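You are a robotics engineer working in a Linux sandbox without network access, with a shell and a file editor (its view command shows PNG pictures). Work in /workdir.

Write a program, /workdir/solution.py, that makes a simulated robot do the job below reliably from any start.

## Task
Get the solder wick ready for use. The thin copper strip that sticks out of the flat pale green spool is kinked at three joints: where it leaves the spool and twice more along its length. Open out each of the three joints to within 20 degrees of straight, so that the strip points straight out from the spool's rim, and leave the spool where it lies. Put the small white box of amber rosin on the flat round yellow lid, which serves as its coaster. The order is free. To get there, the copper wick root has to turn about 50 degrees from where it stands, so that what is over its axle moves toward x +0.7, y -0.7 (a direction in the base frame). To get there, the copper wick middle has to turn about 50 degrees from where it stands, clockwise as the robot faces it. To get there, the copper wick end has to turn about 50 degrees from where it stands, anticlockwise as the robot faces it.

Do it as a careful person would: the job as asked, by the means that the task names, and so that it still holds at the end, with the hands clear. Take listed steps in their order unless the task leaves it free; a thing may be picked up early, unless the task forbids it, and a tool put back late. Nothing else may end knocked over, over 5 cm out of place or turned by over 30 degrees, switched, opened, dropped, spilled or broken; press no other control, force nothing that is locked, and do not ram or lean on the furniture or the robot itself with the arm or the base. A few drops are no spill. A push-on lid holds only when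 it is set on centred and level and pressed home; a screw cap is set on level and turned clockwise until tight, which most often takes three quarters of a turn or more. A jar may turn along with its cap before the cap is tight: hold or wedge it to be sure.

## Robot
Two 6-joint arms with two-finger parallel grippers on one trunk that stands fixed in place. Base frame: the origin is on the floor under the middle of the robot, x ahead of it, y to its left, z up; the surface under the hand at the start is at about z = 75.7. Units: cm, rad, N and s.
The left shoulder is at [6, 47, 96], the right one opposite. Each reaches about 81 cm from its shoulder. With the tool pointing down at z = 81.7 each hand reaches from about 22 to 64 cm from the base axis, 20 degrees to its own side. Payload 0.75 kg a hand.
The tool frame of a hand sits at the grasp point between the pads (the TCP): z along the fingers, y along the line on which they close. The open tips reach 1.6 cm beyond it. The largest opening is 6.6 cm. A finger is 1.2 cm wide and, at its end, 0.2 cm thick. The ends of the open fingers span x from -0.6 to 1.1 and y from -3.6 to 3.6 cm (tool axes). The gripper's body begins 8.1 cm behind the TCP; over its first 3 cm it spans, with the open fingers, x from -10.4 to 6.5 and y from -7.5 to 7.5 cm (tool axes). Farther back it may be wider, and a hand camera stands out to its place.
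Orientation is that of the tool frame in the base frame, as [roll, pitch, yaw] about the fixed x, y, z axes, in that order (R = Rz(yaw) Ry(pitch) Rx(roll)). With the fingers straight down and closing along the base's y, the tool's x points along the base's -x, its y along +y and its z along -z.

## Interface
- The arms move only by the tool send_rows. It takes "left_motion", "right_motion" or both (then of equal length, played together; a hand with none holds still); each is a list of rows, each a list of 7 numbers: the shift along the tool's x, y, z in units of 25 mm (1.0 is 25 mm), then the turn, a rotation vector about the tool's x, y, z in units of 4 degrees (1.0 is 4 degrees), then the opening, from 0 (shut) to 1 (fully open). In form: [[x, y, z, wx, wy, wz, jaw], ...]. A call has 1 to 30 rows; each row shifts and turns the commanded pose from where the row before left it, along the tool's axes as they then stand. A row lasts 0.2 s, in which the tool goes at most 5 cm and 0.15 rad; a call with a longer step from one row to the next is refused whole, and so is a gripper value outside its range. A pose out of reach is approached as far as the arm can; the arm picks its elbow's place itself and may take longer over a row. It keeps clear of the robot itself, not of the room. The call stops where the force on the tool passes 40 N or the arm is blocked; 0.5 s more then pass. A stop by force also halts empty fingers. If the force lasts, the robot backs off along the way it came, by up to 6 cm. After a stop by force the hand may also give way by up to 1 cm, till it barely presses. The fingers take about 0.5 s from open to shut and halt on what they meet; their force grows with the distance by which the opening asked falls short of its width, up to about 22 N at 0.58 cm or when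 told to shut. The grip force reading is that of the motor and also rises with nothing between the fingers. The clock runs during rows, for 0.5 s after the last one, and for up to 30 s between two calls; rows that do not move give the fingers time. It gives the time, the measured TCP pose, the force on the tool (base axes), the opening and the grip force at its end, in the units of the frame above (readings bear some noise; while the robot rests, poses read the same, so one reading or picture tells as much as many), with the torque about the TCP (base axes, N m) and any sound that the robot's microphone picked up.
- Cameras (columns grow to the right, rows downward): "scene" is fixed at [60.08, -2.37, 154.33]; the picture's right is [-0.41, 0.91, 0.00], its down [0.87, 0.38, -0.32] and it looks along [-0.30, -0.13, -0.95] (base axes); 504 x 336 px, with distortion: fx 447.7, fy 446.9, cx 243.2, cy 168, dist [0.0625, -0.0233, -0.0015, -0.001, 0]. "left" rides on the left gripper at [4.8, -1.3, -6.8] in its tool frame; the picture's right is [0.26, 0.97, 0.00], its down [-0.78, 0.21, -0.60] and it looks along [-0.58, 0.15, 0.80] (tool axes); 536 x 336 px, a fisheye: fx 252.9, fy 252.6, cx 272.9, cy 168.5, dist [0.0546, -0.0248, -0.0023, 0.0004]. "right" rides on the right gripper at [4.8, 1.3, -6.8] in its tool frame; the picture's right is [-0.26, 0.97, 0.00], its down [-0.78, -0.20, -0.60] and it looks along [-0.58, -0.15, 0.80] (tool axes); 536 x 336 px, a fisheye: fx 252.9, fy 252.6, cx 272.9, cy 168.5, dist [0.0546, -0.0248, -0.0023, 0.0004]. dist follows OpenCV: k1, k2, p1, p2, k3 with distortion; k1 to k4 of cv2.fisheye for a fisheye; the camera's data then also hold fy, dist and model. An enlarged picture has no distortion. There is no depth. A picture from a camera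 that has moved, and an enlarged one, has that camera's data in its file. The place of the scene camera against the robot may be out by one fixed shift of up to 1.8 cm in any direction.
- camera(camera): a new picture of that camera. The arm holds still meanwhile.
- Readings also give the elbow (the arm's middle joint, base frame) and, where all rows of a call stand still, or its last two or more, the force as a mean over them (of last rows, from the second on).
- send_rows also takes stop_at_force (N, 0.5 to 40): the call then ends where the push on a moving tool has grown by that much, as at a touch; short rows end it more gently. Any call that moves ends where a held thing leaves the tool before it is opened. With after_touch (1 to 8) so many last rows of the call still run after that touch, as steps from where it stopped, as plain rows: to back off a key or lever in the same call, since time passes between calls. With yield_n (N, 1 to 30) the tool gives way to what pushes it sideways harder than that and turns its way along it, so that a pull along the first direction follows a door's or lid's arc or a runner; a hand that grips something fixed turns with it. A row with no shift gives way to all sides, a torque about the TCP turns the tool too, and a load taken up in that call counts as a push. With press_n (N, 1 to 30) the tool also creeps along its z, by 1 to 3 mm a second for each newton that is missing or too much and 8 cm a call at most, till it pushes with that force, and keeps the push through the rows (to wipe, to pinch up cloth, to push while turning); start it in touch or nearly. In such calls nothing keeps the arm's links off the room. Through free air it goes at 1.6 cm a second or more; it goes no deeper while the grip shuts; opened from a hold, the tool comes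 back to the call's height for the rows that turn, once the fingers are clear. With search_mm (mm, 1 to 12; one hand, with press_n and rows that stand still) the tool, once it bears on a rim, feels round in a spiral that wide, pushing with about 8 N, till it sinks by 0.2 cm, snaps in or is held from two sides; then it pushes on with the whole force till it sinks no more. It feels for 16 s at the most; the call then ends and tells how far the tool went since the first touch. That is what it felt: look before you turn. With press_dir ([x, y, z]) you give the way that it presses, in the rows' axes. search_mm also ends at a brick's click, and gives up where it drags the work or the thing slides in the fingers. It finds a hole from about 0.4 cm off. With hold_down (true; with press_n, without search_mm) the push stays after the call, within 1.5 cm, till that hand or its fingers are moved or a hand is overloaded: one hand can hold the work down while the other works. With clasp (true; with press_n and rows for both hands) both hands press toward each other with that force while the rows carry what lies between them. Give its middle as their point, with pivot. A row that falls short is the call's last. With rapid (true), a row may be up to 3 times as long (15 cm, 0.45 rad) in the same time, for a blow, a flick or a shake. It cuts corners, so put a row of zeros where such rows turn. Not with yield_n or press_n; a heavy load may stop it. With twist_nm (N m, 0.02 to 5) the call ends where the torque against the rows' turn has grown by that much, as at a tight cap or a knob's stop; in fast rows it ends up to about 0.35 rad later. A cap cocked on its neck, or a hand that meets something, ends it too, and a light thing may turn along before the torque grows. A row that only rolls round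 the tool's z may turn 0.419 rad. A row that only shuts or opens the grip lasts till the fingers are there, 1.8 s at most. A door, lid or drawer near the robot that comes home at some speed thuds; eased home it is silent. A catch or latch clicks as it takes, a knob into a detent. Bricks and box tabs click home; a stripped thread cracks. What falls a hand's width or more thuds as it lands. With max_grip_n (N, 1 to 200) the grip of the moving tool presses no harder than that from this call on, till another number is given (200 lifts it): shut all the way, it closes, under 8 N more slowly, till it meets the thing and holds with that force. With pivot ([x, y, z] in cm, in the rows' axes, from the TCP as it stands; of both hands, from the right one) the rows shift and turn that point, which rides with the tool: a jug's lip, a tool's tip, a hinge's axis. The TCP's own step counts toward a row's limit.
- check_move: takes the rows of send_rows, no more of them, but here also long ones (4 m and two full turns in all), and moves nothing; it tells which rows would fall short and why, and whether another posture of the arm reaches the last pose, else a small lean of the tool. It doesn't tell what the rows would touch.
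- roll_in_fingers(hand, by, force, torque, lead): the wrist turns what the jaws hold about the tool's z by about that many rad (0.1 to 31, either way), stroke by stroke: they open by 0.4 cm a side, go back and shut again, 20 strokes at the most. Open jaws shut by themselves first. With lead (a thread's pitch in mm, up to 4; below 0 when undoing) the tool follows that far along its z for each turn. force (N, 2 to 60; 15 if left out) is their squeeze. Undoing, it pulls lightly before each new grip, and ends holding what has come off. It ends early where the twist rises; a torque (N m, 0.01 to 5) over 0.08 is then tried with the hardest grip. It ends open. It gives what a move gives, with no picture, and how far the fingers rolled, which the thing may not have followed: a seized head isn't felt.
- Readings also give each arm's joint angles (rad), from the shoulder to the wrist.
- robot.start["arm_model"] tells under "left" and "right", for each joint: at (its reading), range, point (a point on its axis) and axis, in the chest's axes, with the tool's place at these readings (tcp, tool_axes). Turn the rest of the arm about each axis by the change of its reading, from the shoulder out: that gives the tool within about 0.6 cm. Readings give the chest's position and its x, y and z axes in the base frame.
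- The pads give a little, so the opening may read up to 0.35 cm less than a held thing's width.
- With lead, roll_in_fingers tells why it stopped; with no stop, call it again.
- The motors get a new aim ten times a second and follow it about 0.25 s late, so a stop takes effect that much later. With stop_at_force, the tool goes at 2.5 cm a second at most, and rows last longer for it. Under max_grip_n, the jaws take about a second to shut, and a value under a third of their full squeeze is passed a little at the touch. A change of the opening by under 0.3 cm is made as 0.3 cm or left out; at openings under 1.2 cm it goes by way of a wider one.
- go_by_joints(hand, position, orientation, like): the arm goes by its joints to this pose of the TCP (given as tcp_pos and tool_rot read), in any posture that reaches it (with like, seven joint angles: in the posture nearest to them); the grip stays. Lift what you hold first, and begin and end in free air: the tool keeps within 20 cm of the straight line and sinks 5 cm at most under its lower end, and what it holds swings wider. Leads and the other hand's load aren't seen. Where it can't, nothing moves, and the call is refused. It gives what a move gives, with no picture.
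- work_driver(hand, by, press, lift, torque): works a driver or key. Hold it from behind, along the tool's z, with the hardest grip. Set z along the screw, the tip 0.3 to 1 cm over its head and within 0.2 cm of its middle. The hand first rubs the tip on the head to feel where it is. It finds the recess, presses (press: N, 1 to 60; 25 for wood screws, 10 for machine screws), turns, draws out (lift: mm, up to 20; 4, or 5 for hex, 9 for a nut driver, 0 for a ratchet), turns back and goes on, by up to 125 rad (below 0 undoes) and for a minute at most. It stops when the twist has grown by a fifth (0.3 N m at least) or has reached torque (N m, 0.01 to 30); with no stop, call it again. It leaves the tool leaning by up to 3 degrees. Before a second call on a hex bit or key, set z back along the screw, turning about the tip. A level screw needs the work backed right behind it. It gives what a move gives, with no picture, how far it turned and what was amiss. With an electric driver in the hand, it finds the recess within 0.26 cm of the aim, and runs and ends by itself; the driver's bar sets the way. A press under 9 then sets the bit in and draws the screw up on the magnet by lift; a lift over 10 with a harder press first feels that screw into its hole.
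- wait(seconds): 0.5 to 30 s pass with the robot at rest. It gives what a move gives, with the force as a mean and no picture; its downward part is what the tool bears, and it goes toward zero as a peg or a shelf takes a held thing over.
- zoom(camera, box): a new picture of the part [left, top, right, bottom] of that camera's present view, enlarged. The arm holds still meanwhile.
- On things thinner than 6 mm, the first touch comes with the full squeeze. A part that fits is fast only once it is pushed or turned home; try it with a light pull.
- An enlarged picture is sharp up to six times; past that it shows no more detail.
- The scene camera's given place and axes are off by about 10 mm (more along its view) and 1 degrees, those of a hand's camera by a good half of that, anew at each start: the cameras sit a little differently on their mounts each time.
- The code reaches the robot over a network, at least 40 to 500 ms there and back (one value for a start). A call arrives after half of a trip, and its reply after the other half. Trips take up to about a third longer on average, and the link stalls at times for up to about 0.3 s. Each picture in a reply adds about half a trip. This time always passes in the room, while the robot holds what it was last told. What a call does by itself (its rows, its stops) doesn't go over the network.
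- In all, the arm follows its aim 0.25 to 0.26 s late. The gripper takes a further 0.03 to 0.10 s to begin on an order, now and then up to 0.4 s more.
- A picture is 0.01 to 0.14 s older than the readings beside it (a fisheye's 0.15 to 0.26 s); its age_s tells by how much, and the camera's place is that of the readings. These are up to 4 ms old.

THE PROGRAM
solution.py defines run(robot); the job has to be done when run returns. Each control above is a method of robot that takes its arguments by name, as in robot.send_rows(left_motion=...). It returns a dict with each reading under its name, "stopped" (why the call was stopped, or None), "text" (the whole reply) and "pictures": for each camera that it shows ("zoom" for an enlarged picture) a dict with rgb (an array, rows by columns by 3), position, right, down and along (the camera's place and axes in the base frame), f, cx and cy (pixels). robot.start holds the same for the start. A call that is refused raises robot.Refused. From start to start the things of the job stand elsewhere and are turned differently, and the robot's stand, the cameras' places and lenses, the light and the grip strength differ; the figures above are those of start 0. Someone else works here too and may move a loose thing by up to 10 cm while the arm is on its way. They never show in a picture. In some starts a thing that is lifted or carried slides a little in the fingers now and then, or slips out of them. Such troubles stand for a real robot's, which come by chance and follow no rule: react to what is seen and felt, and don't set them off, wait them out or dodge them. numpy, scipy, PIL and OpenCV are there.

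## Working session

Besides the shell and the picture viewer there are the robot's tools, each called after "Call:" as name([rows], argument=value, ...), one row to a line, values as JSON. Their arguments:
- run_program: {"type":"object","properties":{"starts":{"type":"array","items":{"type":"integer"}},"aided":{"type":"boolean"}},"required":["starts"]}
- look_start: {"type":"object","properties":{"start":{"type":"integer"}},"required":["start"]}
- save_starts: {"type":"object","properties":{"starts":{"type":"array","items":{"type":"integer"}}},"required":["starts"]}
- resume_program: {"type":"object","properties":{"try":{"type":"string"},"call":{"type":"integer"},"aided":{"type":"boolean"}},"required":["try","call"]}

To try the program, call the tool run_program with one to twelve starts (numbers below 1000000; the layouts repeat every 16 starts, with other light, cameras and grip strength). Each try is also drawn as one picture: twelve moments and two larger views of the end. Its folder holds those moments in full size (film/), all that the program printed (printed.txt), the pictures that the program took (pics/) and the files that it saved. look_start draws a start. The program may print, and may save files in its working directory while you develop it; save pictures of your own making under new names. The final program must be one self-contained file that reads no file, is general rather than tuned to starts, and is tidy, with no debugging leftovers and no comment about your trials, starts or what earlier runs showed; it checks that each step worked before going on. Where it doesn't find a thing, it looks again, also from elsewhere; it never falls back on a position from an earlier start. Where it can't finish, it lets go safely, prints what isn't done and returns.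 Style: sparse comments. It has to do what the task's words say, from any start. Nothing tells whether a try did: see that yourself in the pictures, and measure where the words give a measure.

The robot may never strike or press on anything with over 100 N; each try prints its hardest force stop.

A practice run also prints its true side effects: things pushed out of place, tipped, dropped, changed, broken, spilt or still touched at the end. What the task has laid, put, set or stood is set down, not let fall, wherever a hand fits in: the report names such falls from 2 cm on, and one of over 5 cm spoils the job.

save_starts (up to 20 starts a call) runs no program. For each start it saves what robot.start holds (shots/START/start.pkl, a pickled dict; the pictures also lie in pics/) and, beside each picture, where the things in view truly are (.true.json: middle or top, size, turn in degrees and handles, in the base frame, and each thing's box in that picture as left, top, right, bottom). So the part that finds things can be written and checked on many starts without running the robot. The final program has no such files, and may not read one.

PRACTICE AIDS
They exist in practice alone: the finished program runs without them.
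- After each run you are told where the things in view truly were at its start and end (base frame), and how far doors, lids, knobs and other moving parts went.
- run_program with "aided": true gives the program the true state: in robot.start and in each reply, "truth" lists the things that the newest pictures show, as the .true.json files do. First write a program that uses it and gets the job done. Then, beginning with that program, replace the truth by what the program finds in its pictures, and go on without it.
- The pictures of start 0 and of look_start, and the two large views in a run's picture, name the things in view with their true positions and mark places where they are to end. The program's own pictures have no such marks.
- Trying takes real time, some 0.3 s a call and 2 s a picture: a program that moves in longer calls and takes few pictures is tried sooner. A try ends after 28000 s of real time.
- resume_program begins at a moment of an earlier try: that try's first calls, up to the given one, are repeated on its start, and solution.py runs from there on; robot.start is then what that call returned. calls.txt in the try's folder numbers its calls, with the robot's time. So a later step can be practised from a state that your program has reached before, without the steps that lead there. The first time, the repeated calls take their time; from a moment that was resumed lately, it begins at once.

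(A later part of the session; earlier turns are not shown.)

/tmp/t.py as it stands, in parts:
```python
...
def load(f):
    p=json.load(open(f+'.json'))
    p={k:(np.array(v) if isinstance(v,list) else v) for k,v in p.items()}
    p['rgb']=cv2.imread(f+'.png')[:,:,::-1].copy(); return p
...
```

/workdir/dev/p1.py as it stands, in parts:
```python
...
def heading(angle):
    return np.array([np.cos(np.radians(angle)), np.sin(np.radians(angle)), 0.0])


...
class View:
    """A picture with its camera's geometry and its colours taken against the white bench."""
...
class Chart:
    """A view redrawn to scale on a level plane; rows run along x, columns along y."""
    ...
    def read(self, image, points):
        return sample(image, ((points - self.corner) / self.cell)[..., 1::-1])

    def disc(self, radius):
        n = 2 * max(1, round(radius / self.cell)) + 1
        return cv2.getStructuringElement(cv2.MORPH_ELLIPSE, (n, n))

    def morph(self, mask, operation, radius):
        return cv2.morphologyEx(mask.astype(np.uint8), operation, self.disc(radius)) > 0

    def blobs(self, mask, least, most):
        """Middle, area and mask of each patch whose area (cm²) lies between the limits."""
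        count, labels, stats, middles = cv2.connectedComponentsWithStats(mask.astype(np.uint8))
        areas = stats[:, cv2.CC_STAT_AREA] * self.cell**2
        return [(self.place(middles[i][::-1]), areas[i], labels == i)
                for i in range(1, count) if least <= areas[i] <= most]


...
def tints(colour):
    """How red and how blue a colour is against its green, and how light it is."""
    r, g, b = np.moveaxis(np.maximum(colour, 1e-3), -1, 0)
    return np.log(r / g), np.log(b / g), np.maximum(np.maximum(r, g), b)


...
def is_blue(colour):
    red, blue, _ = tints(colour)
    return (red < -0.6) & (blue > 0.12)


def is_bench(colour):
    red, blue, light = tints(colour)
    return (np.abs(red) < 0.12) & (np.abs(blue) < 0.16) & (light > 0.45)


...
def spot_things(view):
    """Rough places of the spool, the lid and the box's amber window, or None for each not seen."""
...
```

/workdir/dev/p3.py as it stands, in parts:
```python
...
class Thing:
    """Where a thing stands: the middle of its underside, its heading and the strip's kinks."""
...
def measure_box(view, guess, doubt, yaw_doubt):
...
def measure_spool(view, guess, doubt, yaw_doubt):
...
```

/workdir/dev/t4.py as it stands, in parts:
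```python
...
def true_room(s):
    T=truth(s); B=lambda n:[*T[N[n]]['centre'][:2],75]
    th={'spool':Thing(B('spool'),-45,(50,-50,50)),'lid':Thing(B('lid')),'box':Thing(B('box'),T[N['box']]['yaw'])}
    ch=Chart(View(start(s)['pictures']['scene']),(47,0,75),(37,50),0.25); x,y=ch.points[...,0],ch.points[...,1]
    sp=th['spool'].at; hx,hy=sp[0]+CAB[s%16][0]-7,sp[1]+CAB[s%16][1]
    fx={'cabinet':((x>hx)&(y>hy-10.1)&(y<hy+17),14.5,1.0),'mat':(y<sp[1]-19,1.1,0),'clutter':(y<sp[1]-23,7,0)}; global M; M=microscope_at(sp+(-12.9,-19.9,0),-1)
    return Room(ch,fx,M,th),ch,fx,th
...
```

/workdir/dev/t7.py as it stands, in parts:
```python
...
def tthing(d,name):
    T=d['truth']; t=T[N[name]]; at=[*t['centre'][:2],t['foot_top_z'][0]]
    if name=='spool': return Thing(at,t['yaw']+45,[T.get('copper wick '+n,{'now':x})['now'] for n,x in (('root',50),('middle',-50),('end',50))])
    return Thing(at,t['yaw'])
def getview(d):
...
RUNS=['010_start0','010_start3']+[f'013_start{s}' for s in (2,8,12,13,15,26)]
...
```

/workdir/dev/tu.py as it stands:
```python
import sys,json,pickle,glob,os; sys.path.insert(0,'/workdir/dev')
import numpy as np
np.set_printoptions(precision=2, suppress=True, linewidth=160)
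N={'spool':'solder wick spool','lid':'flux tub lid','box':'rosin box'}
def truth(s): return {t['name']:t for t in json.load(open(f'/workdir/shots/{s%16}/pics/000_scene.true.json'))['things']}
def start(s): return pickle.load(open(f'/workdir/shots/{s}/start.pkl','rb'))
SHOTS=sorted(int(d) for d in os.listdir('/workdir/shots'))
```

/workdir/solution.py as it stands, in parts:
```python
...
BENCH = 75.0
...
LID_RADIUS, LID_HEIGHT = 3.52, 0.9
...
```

View /tmp/a.png

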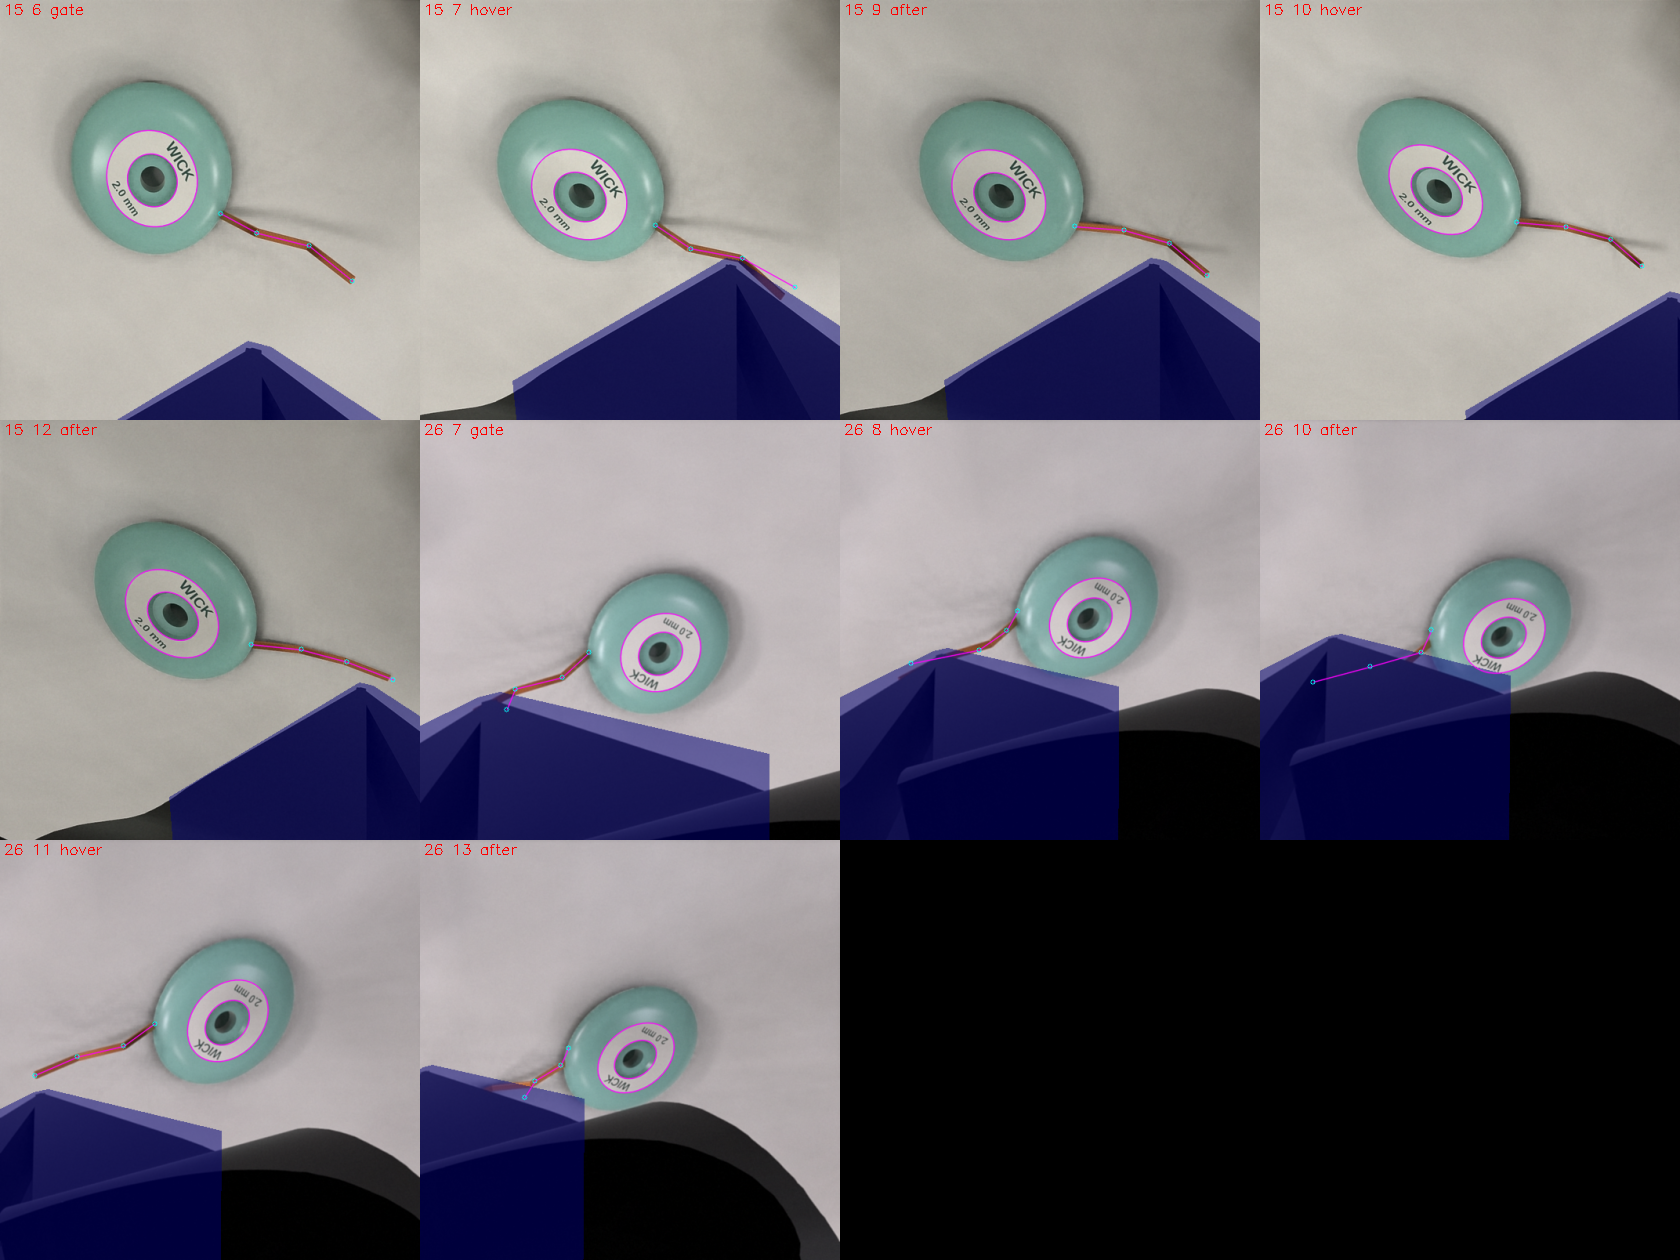

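```bash
cd /workdir/dev; cat t2.py; cat t4.py | head -40; cat > t10.py <<'EOF'
from t7 import *
ims=[]
for s in map(int,sys.argv[1].split(',')):
    v=View(start(s)['pictures']['scene']); ch=Chart(v,(55,3,BENCH),(25,32),0.15)
    im=np.clip(ch.colour[...,::-1]*200,0,255).astype(np.uint8)
    for x in range(30,81,10): cv2.line(im,(0,int((x-30)/.15)),(8,int((x-30)/.15)),(0,0,255))
    ims.append((im,str(s)))
out=[]
for im,l in ims: cv2.putText(im,l,(12,14),0,.5,(0,0,255),1); out.append(im)
cv2.imwrite('/tmp/a.png',np.vstack([np.hstack(out[i:i+4]) for i in range(0,len(out),4)]))
EOF
python3 t10.py 0,1,2,3,21,5,6,7,8,9,10,11,12,13,14,15
```

```text
from tu import *
exec(''.join(open(f'/workdir/dev/p{i}.py').read() for i in (1,2)))
CAB={0:(26.3,10),1:(22.8,5.6),2:(26.3,10.1),3:(21.4,5.6),4:(30.6,5.6),5:(23.3,5.6),6:(26.3,9.8),7:(23.2,5.6),8:(26.3,9.6),9:(23.3,5.6),10:(26.3,9),11:(26.3,9.2),12:(23.4,5.6),13:(23.3,5.6),14:(30.1,5.6),15:(22,5.6)}
ims=[]
for s in SHOTS:
    v=View(start(s)['pictures']['scene']); f=spot_things(v)
    ch,obs=find_fixtures(v,f)
    im=np.clip(ch.colour*200,0,255).astype(np.uint8)[:,:,::-1].copy()
    for (m,h),c in zip(obs,((0,0,255),(0,255,255),(0,255,0))):
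        cv2.drawContours(im,cv2.findContours(m.astype(np.uint8),cv2.RETR_LIST,cv2.CHAIN_APPROX_NONE)[0],-1,c,1)
    hx,hy=f['spool'][0]+CAB[s%16][0]-7,f['spool'][1]+CAB[s%16][1]
    x=ch.points[...,0]; y=ch.points[0,:,1]; fr=np.where(obs[0][0],x,99).min(0)
    sel=(y>hy-8)&(y<hy+8); e=fr[sel]-hx
    print(s,'%.1f %.1f %.1f'%(e.min(),np.median(e),e.max()),end=' | ')
    cv2.line(im,tuple(((np.array([hy-10.1,hx])-ch.corner[1::-1])/ch.cell).astype(int)),tuple(((np.array([hy+16.9,hx])-ch.corner[1::-1])/ch.cell).astype(int)),(255,0,255),1)
    im=im[80:260,40:340].copy(); cv2.putText(im,str(s),(2,14),0,.5,(0,0,255)); ims.append(im)
ims=ims[:25] if len(sys.argv)<2 else [ims[SHOTS.index(int(a))] for a in sys.argv[1:]]
ims+= [ims[0]*0]*(-len(ims)%5)
cv2.imwrite('/tmp/a.png',np.vstack([np.hstack(ims[i:i+5]) for i in range(0,len(ims),5)]))
from tu import *
import time
exec(''.join(open(f'/workdir/dev/p{i}.py').read() for i in (1,2,3,4,5)))
CAB={0:(26.3,10),1:(22.8,5.6),2:(26.3,10.1),3:(21.4,5.6),4:(30.6,5.6),5:(23.3,5.6),6:(26.3,9.8),7:(23.2,5.6),8:(26.3,9.6),9:(23.3,5.6),10:(26.3,9),11:(26.3,9.2),12:(23.4,5.6),13:(23.3,5.6),14:(30.1,5.6),15:(22,5.6)}
def true_room(s):
    T=truth(s); B=lambda n:[*T[N[n]]['centre'][:2],75]
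    th={'spool':Thing(B('spool'),-45,(50,-50,50)),'lid':Thing(B('lid')),'box':Thing(B('box'),T[N['box']]['yaw'])}
    ch=Chart(View(start(s)['pictures']['scene']),(47,0,75),(37,50),0.25); x,y=ch.points[...,0],ch.points[...,1]
    sp=th['spool'].at; hx,hy=sp[0]+CAB[s%16][0]-7,sp[1]+CAB[s%16][1]
    fx={'cabinet':((x>hx)&(y>hy-10.1)&(y<hy+17),14.5,1.0),'mat':(y<sp[1]-19,1.1,0),'clutter':(y<sp[1]-23,7,0)}; global M; M=microscope_at(sp+(-12.9,-19.9,0),-1)
    return Room(ch,fx,M,th),ch,fx,th
if __name__=='__main__':
  for s in range(16):
    class R: start=start(s)
    hands=[Hand(R,h) for h in ('left','right')]
    room,ch,fx,th=true_room(s); t=time.time()
    c,h,a=plan_press(room,hands); print(s,'press %.1f'%c,h.side,a+[-45,0,0],end=' | ')
    th['spool'].kinks=np.array([-8,6,2]); room=Room(ch,fx,M,th)
    for k in range(2):
        c,g,tg=plan_box(room,hands); b=th['box']; p=g.pose(b.at,b.yaw); rc,way=g.route(room,p,tg)
        print('box %.1f'%c,g.hand.side,'w',g.width,'lean',g.lean,'yaw %.0f->%.0f'%(p[3],way[2,3]),'skew',wrap(g.across,90),'gap %.1f'%room.microscope_gap(g.hand.posture(p)[0]).min(),'to',tg,'%.1fs'%(time.time()-t))
        if tg[2]>75.5: break
        th['box']=Thing(tg,way[2,3]-g.across); room=Room(ch,fx,M,th); print('    ',end='')
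```

View /tmp/a.png

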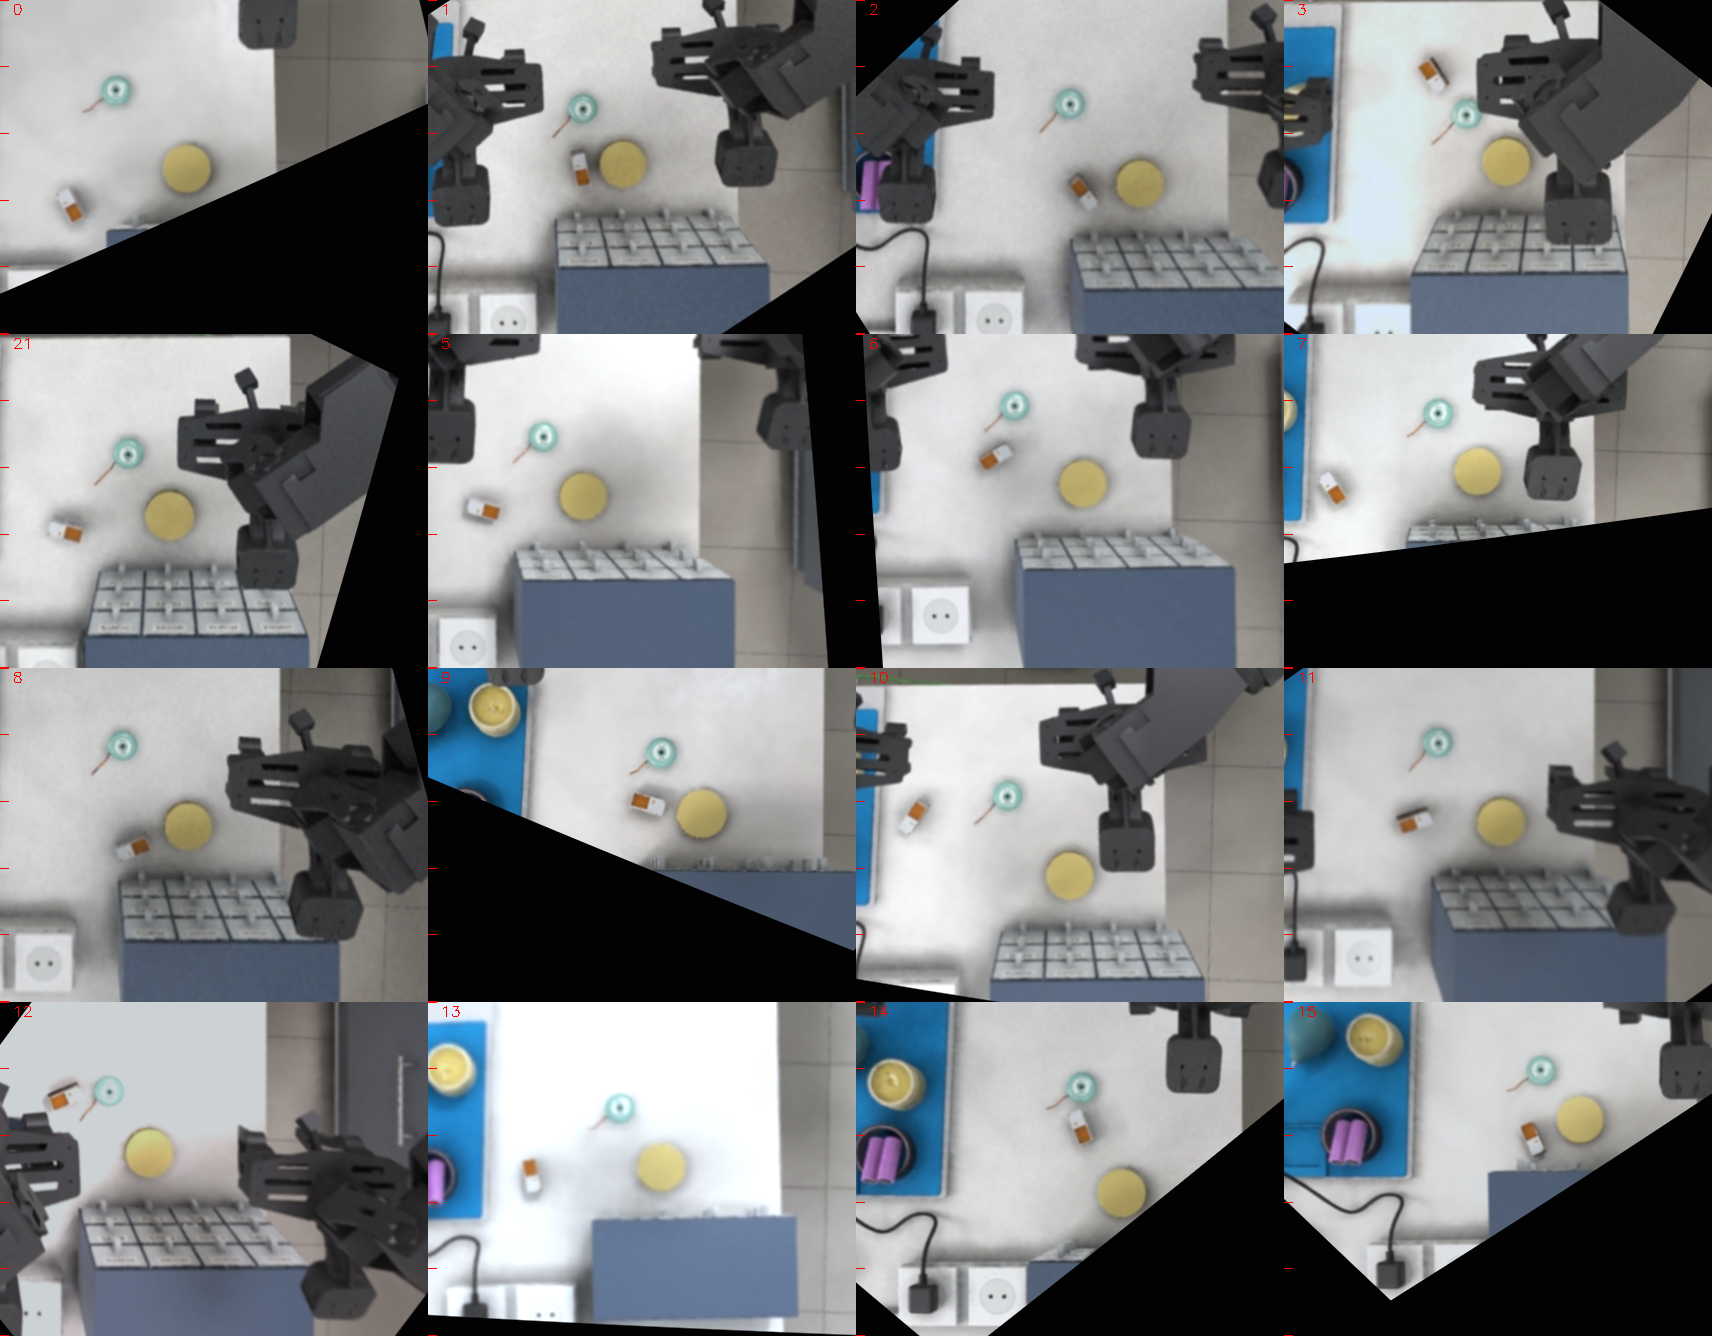

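```bash
cd /workdir/dev; cat > p2.py <<'EOF'


# ---------------------------------------------------------------- fixtures

CABINET_HEIGHT, HANDLE_LENGTH = 14.5, 1.2
MAT_DEPTH, MAT_HEIGHT, CLUTTER_HEIGHT = 28.6, 1.1, 7.0
# Head, nearer eyepiece and boom of the microscope: rods (end, end, radius) from the mat's near corner.
MICROSCOPE = (((7.1, 19.1, 19), (7.1, 19.1, 33), 5.3), ((-3.7, 15.7, 42), (5.1, 15.7, 34), 2.0),
              ((7.1, 19.1, 28), (32, 19.1, 28), 5.0))


def find_cabinet(chart, things):
    """Footprint of the drawer cabinet behind the lid; where it is not seen, all that may hide it."""
    x, y = chart.points[..., 0], chart.points[..., 1]
    red, blue, light = tints(chart.colour)
    lid = things["lid"].at
    zone = chart.morph(chart.seen, cv2.MORPH_ERODE, 0.5) & (x > lid[0] + LID_RADIUS) & (np.abs(y - lid[1]) < 22)
    zone &= ~chart.morph(is_blue(chart.colour), cv2.MORPH_DILATE, 2.5)
    for thing in things.values():
        zone &= np.hypot(x - thing.at[0], y - thing.at[1]) > 4.3
    slate = zone & (blue > 0.14) & (red < -0.08)
    seams = zone & (light < 0.88 * cv2.morphologyEx(light, cv2.MORPH_CLOSE, chart.disc(0.6)))
    body = chart.morph(chart.morph(slate | seams, cv2.MORPH_CLOSE, 2.2), cv2.MORPH_OPEN, 0.5)
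    body = max((mask for _, _, mask in chart.blobs(body, 3, np.inf)),
               key=lambda mask: (mask & slate).sum(), default=body)
    if (body & slate).sum() < 8:
        return x > max(lid[0] + 2 * LID_RADIUS, x[chart.seen & (np.abs(y - lid[1]) < 1)].max())
    front = np.percentile(x[body], 0.3)
    face = body & (x < front + 4)
    unseen = ~chart.morph(chart.seen, cv2.MORPH_ERODE, 3)
    low, high = (edge + way * 30 * unseen[face & (y == edge)].any()
                 for edge, way in ((y[face].min(), -1), (y[face].max(), 1)))
    return (x > front - HANDLE_LENGTH) & (y > low) & (y < high)
EOF
cat > t2.py <<'EOF'
from t7 import *
CAB={0:(26.3,10),1:(22.8,5.6),2:(26.3,10.1),3:(21.4,5.6),4:(30.6,5.6),5:(23.3,5.6),6:(26.3,9.8),7:(23.2,5.6),8:(26.3,9.6),9:(23.3,5.6),10:(26.3,9),11:(26.3,9.2),12:(23.4,5.6),13:(23.3,5.6),14:(30.1,5.6),15:(22,5.6)}
ims={}
for s in SHOTS:
    v=View(start(s)['pictures']['scene']); f=spot_things(v)
    if any(x is None for x in f.values()): print('MISSING',s,f); continue
    f={k:Thing(p) for k,p in f.items()}
    ch=Chart(v,(47,0,BENCH),(37,50),0.25)
    arms=ch.morph(ch.morph((tints(ch.colour)[2]<0.45)&(np.abs(tints(ch.colour)[1])<.14)&ch.seen,cv2.MORPH_OPEN,1.0),cv2.MORPH_DILATE,1.0); ch.seen&=~arms
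    m=find_cabinet(ch,f)
    im=np.clip(ch.colour*200,0,255).astype(np.uint8)[:,:,::-1].copy()
    cv2.drawContours(im,cv2.findContours(m.astype(np.uint8),cv2.RETR_LIST,cv2.CHAIN_APPROX_NONE)[0],-1,(0,0,255),1)
    hx,hy=f['spool'].at[0]+CAB[s%16][0]-7,f['spool'].at[1]+CAB[s%16][1]
    print(s,'%.1f %.1f'%(ch.points[m][:,0].min()-hx,ch.points[m][:,1].min()-hy+10.1),end=' | ')
    cv2.line(im,tuple(((np.array([hy-10.1,hx])-ch.corner[1::-1])/ch.cell).astype(int)),tuple(((np.array([hy+16.9,hx])-ch.corner[1::-1])/ch.cell).astype(int)),(255,0,255),1)
    im=im[120:280,80:340].copy(); cv2.putText(im,str(s),(2,14),0,.5,(0,0,255)); ims[s]=im
if len(sys.argv)>1:
    ims=[cv2.resize(ims[int(a)],None,fx=1.5,fy=1.5) for a in sys.argv[1:]]; ims+= [ims[0]*0]*(-len(ims)%4)
    cv2.imwrite('/tmp/a.png',np.vstack([np.hstack(ims[i:i+4]) for i in range(0,len(ims),4)]))
EOF
python3 t2.py
```

```text
0 -0.8 -30.9 | 1 -0.8 0.4 | 2 -0.4 0.3 | 3 -0.1 -1.1 | 4 -0.5 -29.3 | 5 -0.6 0.7 | 6 -1.2 0.6 | 7 2.6 -39.6 | 8 -0.3 0.2 | 9 -1.2 -22.8 | 10 -0.5 -0.4 | 11 -0.2 -29.7 | 12 -0.2 -29.6 | 13 -0.9 0.8 | 14 -0.5 -3.9 | 15 -1.2 -3.2 | 16 -1.1 1.1 | 17 -0.5 -2.6 | 18 1.9 -53.7 | 19 -0.1 -31.5 | 21 0.4 -0.5 | 22 -1.5 1.0 | 23 -1.3 2.2 | 24 0.2 -0.6 | 25 -0.7 0.6 | 26 0.1 -43.0 | 27 -0.5 -30.3 | 28 -0.1 -0.8 | 29 -1.0 -2.1 | 30 -0.7 -0.3 | 31 -0.3 -2.3 | 32 -1.2 -32.5 | 33 -0.6 -2.7 | 34 -0.7 -0.1 | 35 -0.4 -1.0 | 36 -1.1 -29.1 | 37 -1.6 -8.2 | 38 -1.1 0.3 | 39 -0.9 0.1 | 40 -0.7 -0.2 | 41 -0.8 -1.5 | 42 -0.6 0.2 | 43 0.3 -42.4 | 44 -0.7 0.9 | 45 -0.7 0.5 | 46 -0.8 -22.3 | 47 -0.3 0.1 | 48 -0.1 -0.1 | 49 -0.7 -29.7 | 50 -2.0 -28.9 | 51 -0.1 -0.9 | 52 -0.0 -30.4 | 53 -0.2 -0.0 | 54 -0.6 -0.8 | 55 0.3 -0.1 | 
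```

```bash
cd /workdir/dev; python3 t2.py 0 7 18 9 4 26 43 37 32 46 50 52 >/dev/null
```

```text
(no output)
```

View /tmp/a.png

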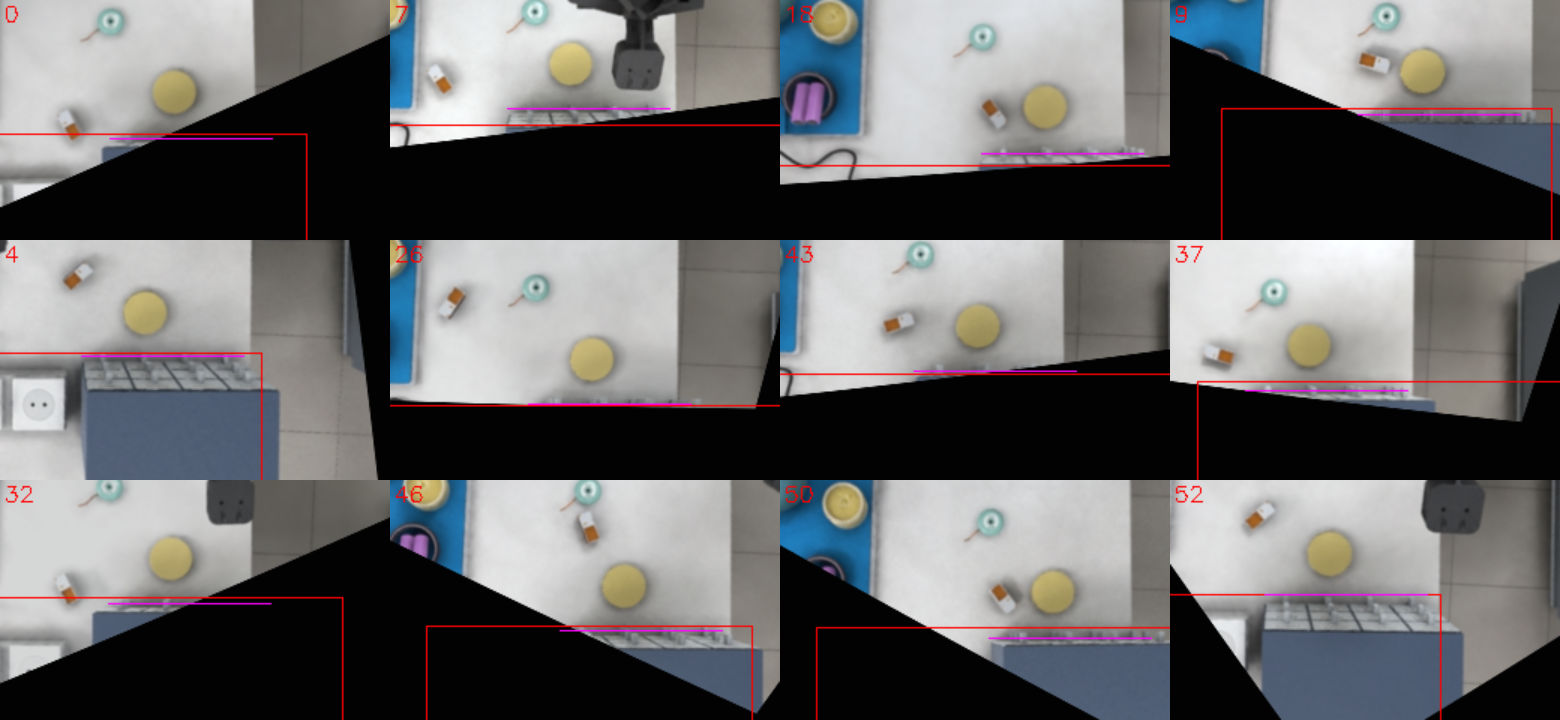

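```bash
cd /workdir/dev; cat > p2.py <<'EOF'


# ---------------------------------------------------------------- fixtures

CABINET_HEIGHT, HANDLE_LENGTH = 14.5, 1.2
MAT_DEPTH, MAT_HEIGHT, CLUTTER_HEIGHT = 28.6, 1.1, 7.0
# Head, nearer eyepiece and boom of the microscope: rods (end, end, radius) from the mat's near corner.
MICROSCOPE = (((7.1, -19.1, 19), (7.1, -19.1, 33), 5.3), ((-3.7, -15.7, 42), (5.1, -15.7, 34), 2.0),
              ((7.1, -19.1, 28), (32, -19.1, 28), 5.0))


def find_cabinet(chart, things):
    """Footprint of the drawer cabinet behind the lid, and of what is out of sight beside it."""
    x, y = chart.points[..., 0], chart.points[..., 1]
    red, blue, light = tints(chart.colour)
    lid = things["lid"].at
    seen = chart.morph(chart.seen, cv2.MORPH_ERODE, 0.5)
    zone = seen & (x > lid[0] + LID_RADIUS) & (np.abs(y - lid[1]) < 22)
    zone &= ~chart.morph(is_blue(chart.colour), cv2.MORPH_DILATE, 2.5)
    for thing in things.values():
        zone &= np.hypot(x - thing.at[0], y - thing.at[1]) > 4.3
    slate = zone & (blue > 0.14) & (red < -0.08)
    seams = zone & (light < 0.88 * cv2.morphologyEx(light, cv2.MORPH_CLOSE, chart.disc(0.6)))
    body = chart.morph(chart.morph(slate | seams, cv2.MORPH_CLOSE, 2.2), cv2.MORPH_OPEN, 0.5)
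    worth = 5 * slate + (np.abs(y - lid[1]) < 10)
    body = max((mask for _, _, mask in chart.blobs(body, 3, np.inf)), key=lambda m: worth[m].sum(), default=None)
    if body is None or worth[body].sum() < 50:
        return x > max(lid[0] + 2 * LID_RADIUS, x[seen & (np.abs(y - lid[1]) < 1)].max() - HANDLE_LENGTH)
    front = np.percentile(x[body], 0.3)
    face = (x > front) & (x < front + 2)
    taken = (body & (x < front + 4)).any(0) | (face & ~seen).any(0)
    return (x > front - HANDLE_LENGTH) & taken


def find_mat(chart, things):
    """The near left corner of the blue mat; where it is not seen, it may begin at the picture's edge."""
    spool = things["spool"].at
    blue = chart.points[chart.morph(is_blue(chart.colour), cv2.MORPH_OPEN, 0.5)]
    if len(blue) < 60:
        abreast = chart.seen & (np.abs(chart.points[..., 0] - spool[0]) < 8)
        return np.array([spool[0] - MAT_DEPTH / 2, chart.points[abreast, 1].min(), BENCH])
    edge = np.percentile(blue[:, 1], 99.7)
    near, far = np.percentile(blue[blue[:, 1] > edge - 2.5, 0], (0.3, 99.7))
    cut_off = chart.read(~is_bench(chart.colour) | ~chart.seen,
                         np.array([(near - 3, edge - 1, 0), (far + 3, edge - 1, 0)])) > 0.5
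    if cut_off[0]:
        near = (near + far - MAT_DEPTH) / 2 if cut_off[1] else far - MAT_DEPTH
    return np.array([near, edge, BENCH])
EOF
python3 - <<'EOF'
s=open('/workdir/dev/t2.py').read()
s=s.replace("(np.abs(tints(ch.colour)[1])<.14)","(np.abs(tints(ch.colour)[1])<.1)")
s=s.replace("ch.points[m][:,1].min()-hy+10.1),end=' | ')","ch.points[m&(np.abs(ch.points[...,1]-hy)<25)][:,1].min()-hy+10.1),(find_mat(ch,f)-f['spool'].at-(-12.9,-19.9,0))[:2].round(1),end=' | ')")
open('/workdir/dev/t2.py','w').write(s)
EOF
python3 t2.py
```

```text
0 -0.8 -1.1 [-0.1 -0.6] | 1 -0.8 -14.8 [-11.4   0.3] | 2 -0.4 0.1 [-1.5 -0.3] | 3 -0.1 -1.3 [ 0.4 -0.4] | 4 -0.5 -3.6 [-0.1  0.1] | 5 -0.6 0.4 [0.1 0.1] | 6 -1.2 0.4 [10.8 -0.5] | 7 -1.7 -0.3 [-0.1  0.1] | 8 -0.3 -0.0 [0.1 0.1] | 9 -1.2 -14.8 [-2.1 -0.5] | 10 -0.5 -0.7 [ 0.2 -0.1] | 11 -0.2 0.1 [-3.1  0.1] | 12 -0.2 -14.9 [-1.4  0.8] | 13 -0.9 0.6 [ 0.  -0.5] | 14 -0.5 -4.2 [-0.5 -0.8] | 15 -1.2 -3.4 [-0.1 -0.3] | 16 -1.1 0.9 [-0.7 -0.1] | 17 -0.5 -2.9 [-0.8 -0.7] | 18 0.2 -14.7 [-0.1 -0.3] | 19 -0.1 -1.7 [-0.  -0.8] | 21 0.4 -0.8 [ 0.1 -0.6] | 22 -1.5 0.8 [-3.5  0.6] | 23 -1.3 1.9 [-0.9  0.3] | 24 0.2 -0.8 [ 0.1 -0.2] | 25 -0.7 -14.9 [-1.4  0.8] | 26 -0.4 -14.8 [-0.7  0. ] | 27 -0.5 -14.8 [-1.3 -0.3] | 28 -0.1 -1.1 [-0.5 -0.2] | 29 -1.0 -2.4 [-0.1  0.5] | 30 -0.7 -0.6 [ 0.6 -0.4] | 31 -0.3 -2.5 [-0.2 -0.4] | 32 -1.2 -2.7 [-0.5 -0.2] | 33 -0.6 -2.9 [ 0.1 -1. ] | 34 -0.7 -0.4 [ 0.1 -0.5] | 35 -0.4 -1.2 [ 0.1 -0.3] | 36 -1.1 -14.9 [-0.6  0.3] | 37 -1.6 -14.7 [-0.6  0.2] | 38 -1.1 -14.7 [0.1 0.4] | 39 -0.9 -0.2 [0.2 0.2] | 40 -0.7 -0.4 [-0. -0.] | 41 -0.8 -1.7 [-0.2 -0.3] | 42 -0.6 -0.0 [-0.2  0.3] | 43 -0.2 -14.7 [-0.5 -0.4] | 44 -0.7 -14.8 [-1.4 -0.7] | 45 -0.7 0.3 [ 0.9 -0.6] | 46 -0.8 -14.8 [-1.5 -0.1] | 47 -0.3 -0.1 [ 0.7 -1. ] |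 48 -0.1 -0.4 [ 0.  -0.6] | 49 -0.7 -14.7 [-0.5  0.2] | 50 -2.0 -14.9 [-0.3  0.3] | 51 -0.1 -1.2 [-0.5 -0.3] | 52 -0.0 -14.7 [-0.8 -0.5] | 53 -0.2 -0.3 [-0.2 -0.1] | 54 -0.6 -1.1 [-0.4 -0.5] | 55 0.3 -0.4 [-0.3 -0.5] | 
```

```bash
cd /workdir/dev; python3 t7.py box lifted,shut | cut -c1-80; cat > t11.py <<'EOF'
from t7 import *
rng=np.random.default_rng(0); Q={'box':[],'spool':[],'lid':[]}
for r in RUNS:
    for i,d in enumerate(pickle.load(open(f'/workdir/runs/{r}/log.pkl','rb'))):
        if d['kind'] not in ('gate','hover'): continue
        v=getview(d); name=d['name']; g=tthing(d,name)
        for k in range(2):
            gg=Thing(g.at+heading(d['pose'][3]+rng.uniform(-100,100))*rng.uniform(5,8),g.yaw+rng.normal(0,30))
            if name=='box': th,m=measure_box(v,gg,1.0,5)
            else: th,m=measure_spool(v,gg,1.0,5)
            Q[name].append(round(m.quality,2))
for n in Q: print(n,sorted(Q[n])[-12:])
EOF
python3 t11.py
```

```text
3 24 shut [ 2.29 -2.78 -0.37] tilt [1.5 0.7] q 1.23 yaw 1.9 0.8s
3 25 lifte [ 2.25 -2.79 -0.37] tilt [3.7 2.2] q 1.20 yaw 2.3
2 21 shut [ 1.19 -2.06  0.58] tilt [10.   5.2] q 1.36 yaw -1.0
2 22 lifte [ 1.92 -3.3   0.6 ] tilt [10.5  6.8] q 1.36 yaw -2.1
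8 21 shut [2.75 0.18 0.59] tilt [-4.3  8.6] q 1.33 yaw -2.2
8 22 lifte [ 4.02 -0.02  0.18] tilt [2.8 8.1] q 1.14 yaw -7.3
12 21 shut [-1.15  0.69 -1.89] tilt [1. 8.] q 0.81 yaw -3.7
12 22 lifte [3.91 1.12 0.32] tilt [10.4 10.5] q 0.92 yaw 12.7
12 35 shut [1.91 3.73 1.89] tilt [ 2.8 10.5] q 1.34 yaw 4.8
12 36 lifte [2.19 3.79 2.  ] tilt [ 3.3 10.5] q 1.28 yaw 5.6
12 49 shut [2.63 3.79 3.09] tilt [-7.1  9.8] q 1.03 yaw 7.3
12 50 lifte [3.24 3.93 1.56] tilt [-3.5 -1.5] q 0.95 yaw 13.0
13 22 shut [ 3.95 -0.57  0.77] tilt [0.4 6.9] q 1.26 yaw 1.2
13 23 lifte [ 3.63 -0.45  0.72] tilt [-0.6  8.3] q 1.25 yaw 0.5
15 21 shut [1.65 1.22 0.56] tilt [-3.8  3.1] q 0.75 yaw 7.7
15 22 lifte [-0.63  1.56 -2.12] tilt [-8.   8.7] q 0.89 yaw 7.6
26 22 shut [ 1.43 -1.51 -1.79] tilt [2.2 2.8] q 0.66 yaw 2.7
26 23 lifte [ 1.73 -2.08 -2.12] tilt [-1.2  3.4] q 0.64 yaw 2.3
26 38 shut [-0.16 -0.56 -0.61] tilt [0.6 4. ] q 0.72 yaw 2.6
26 39 lifte [-0.15 -0.55 -0.8 ] tilt [3.4 9.5] q 0.72 yaw 2.5
box [np.float32(0.94), np.float32(0.95), np.float32(0.96), np.float32(0.97), np.float32(0.97), np.float32(0.99), np.float32(1.03), np.float32(1.04), np.float32(1.05), np.float32(1.09), np.float32(1.13), np.float32(1.3)]
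spool [np.float32(0.05), np.float32(0.05), np.float32(0.05), np.float32(0.05), np.float32(0.05), np.float32(0.05), np.float32(0.05), np.float32(0.05), np.float32(0.05), np.float32(0.06), np.float32(0.06), np.float32(0.07)]
lid []
```

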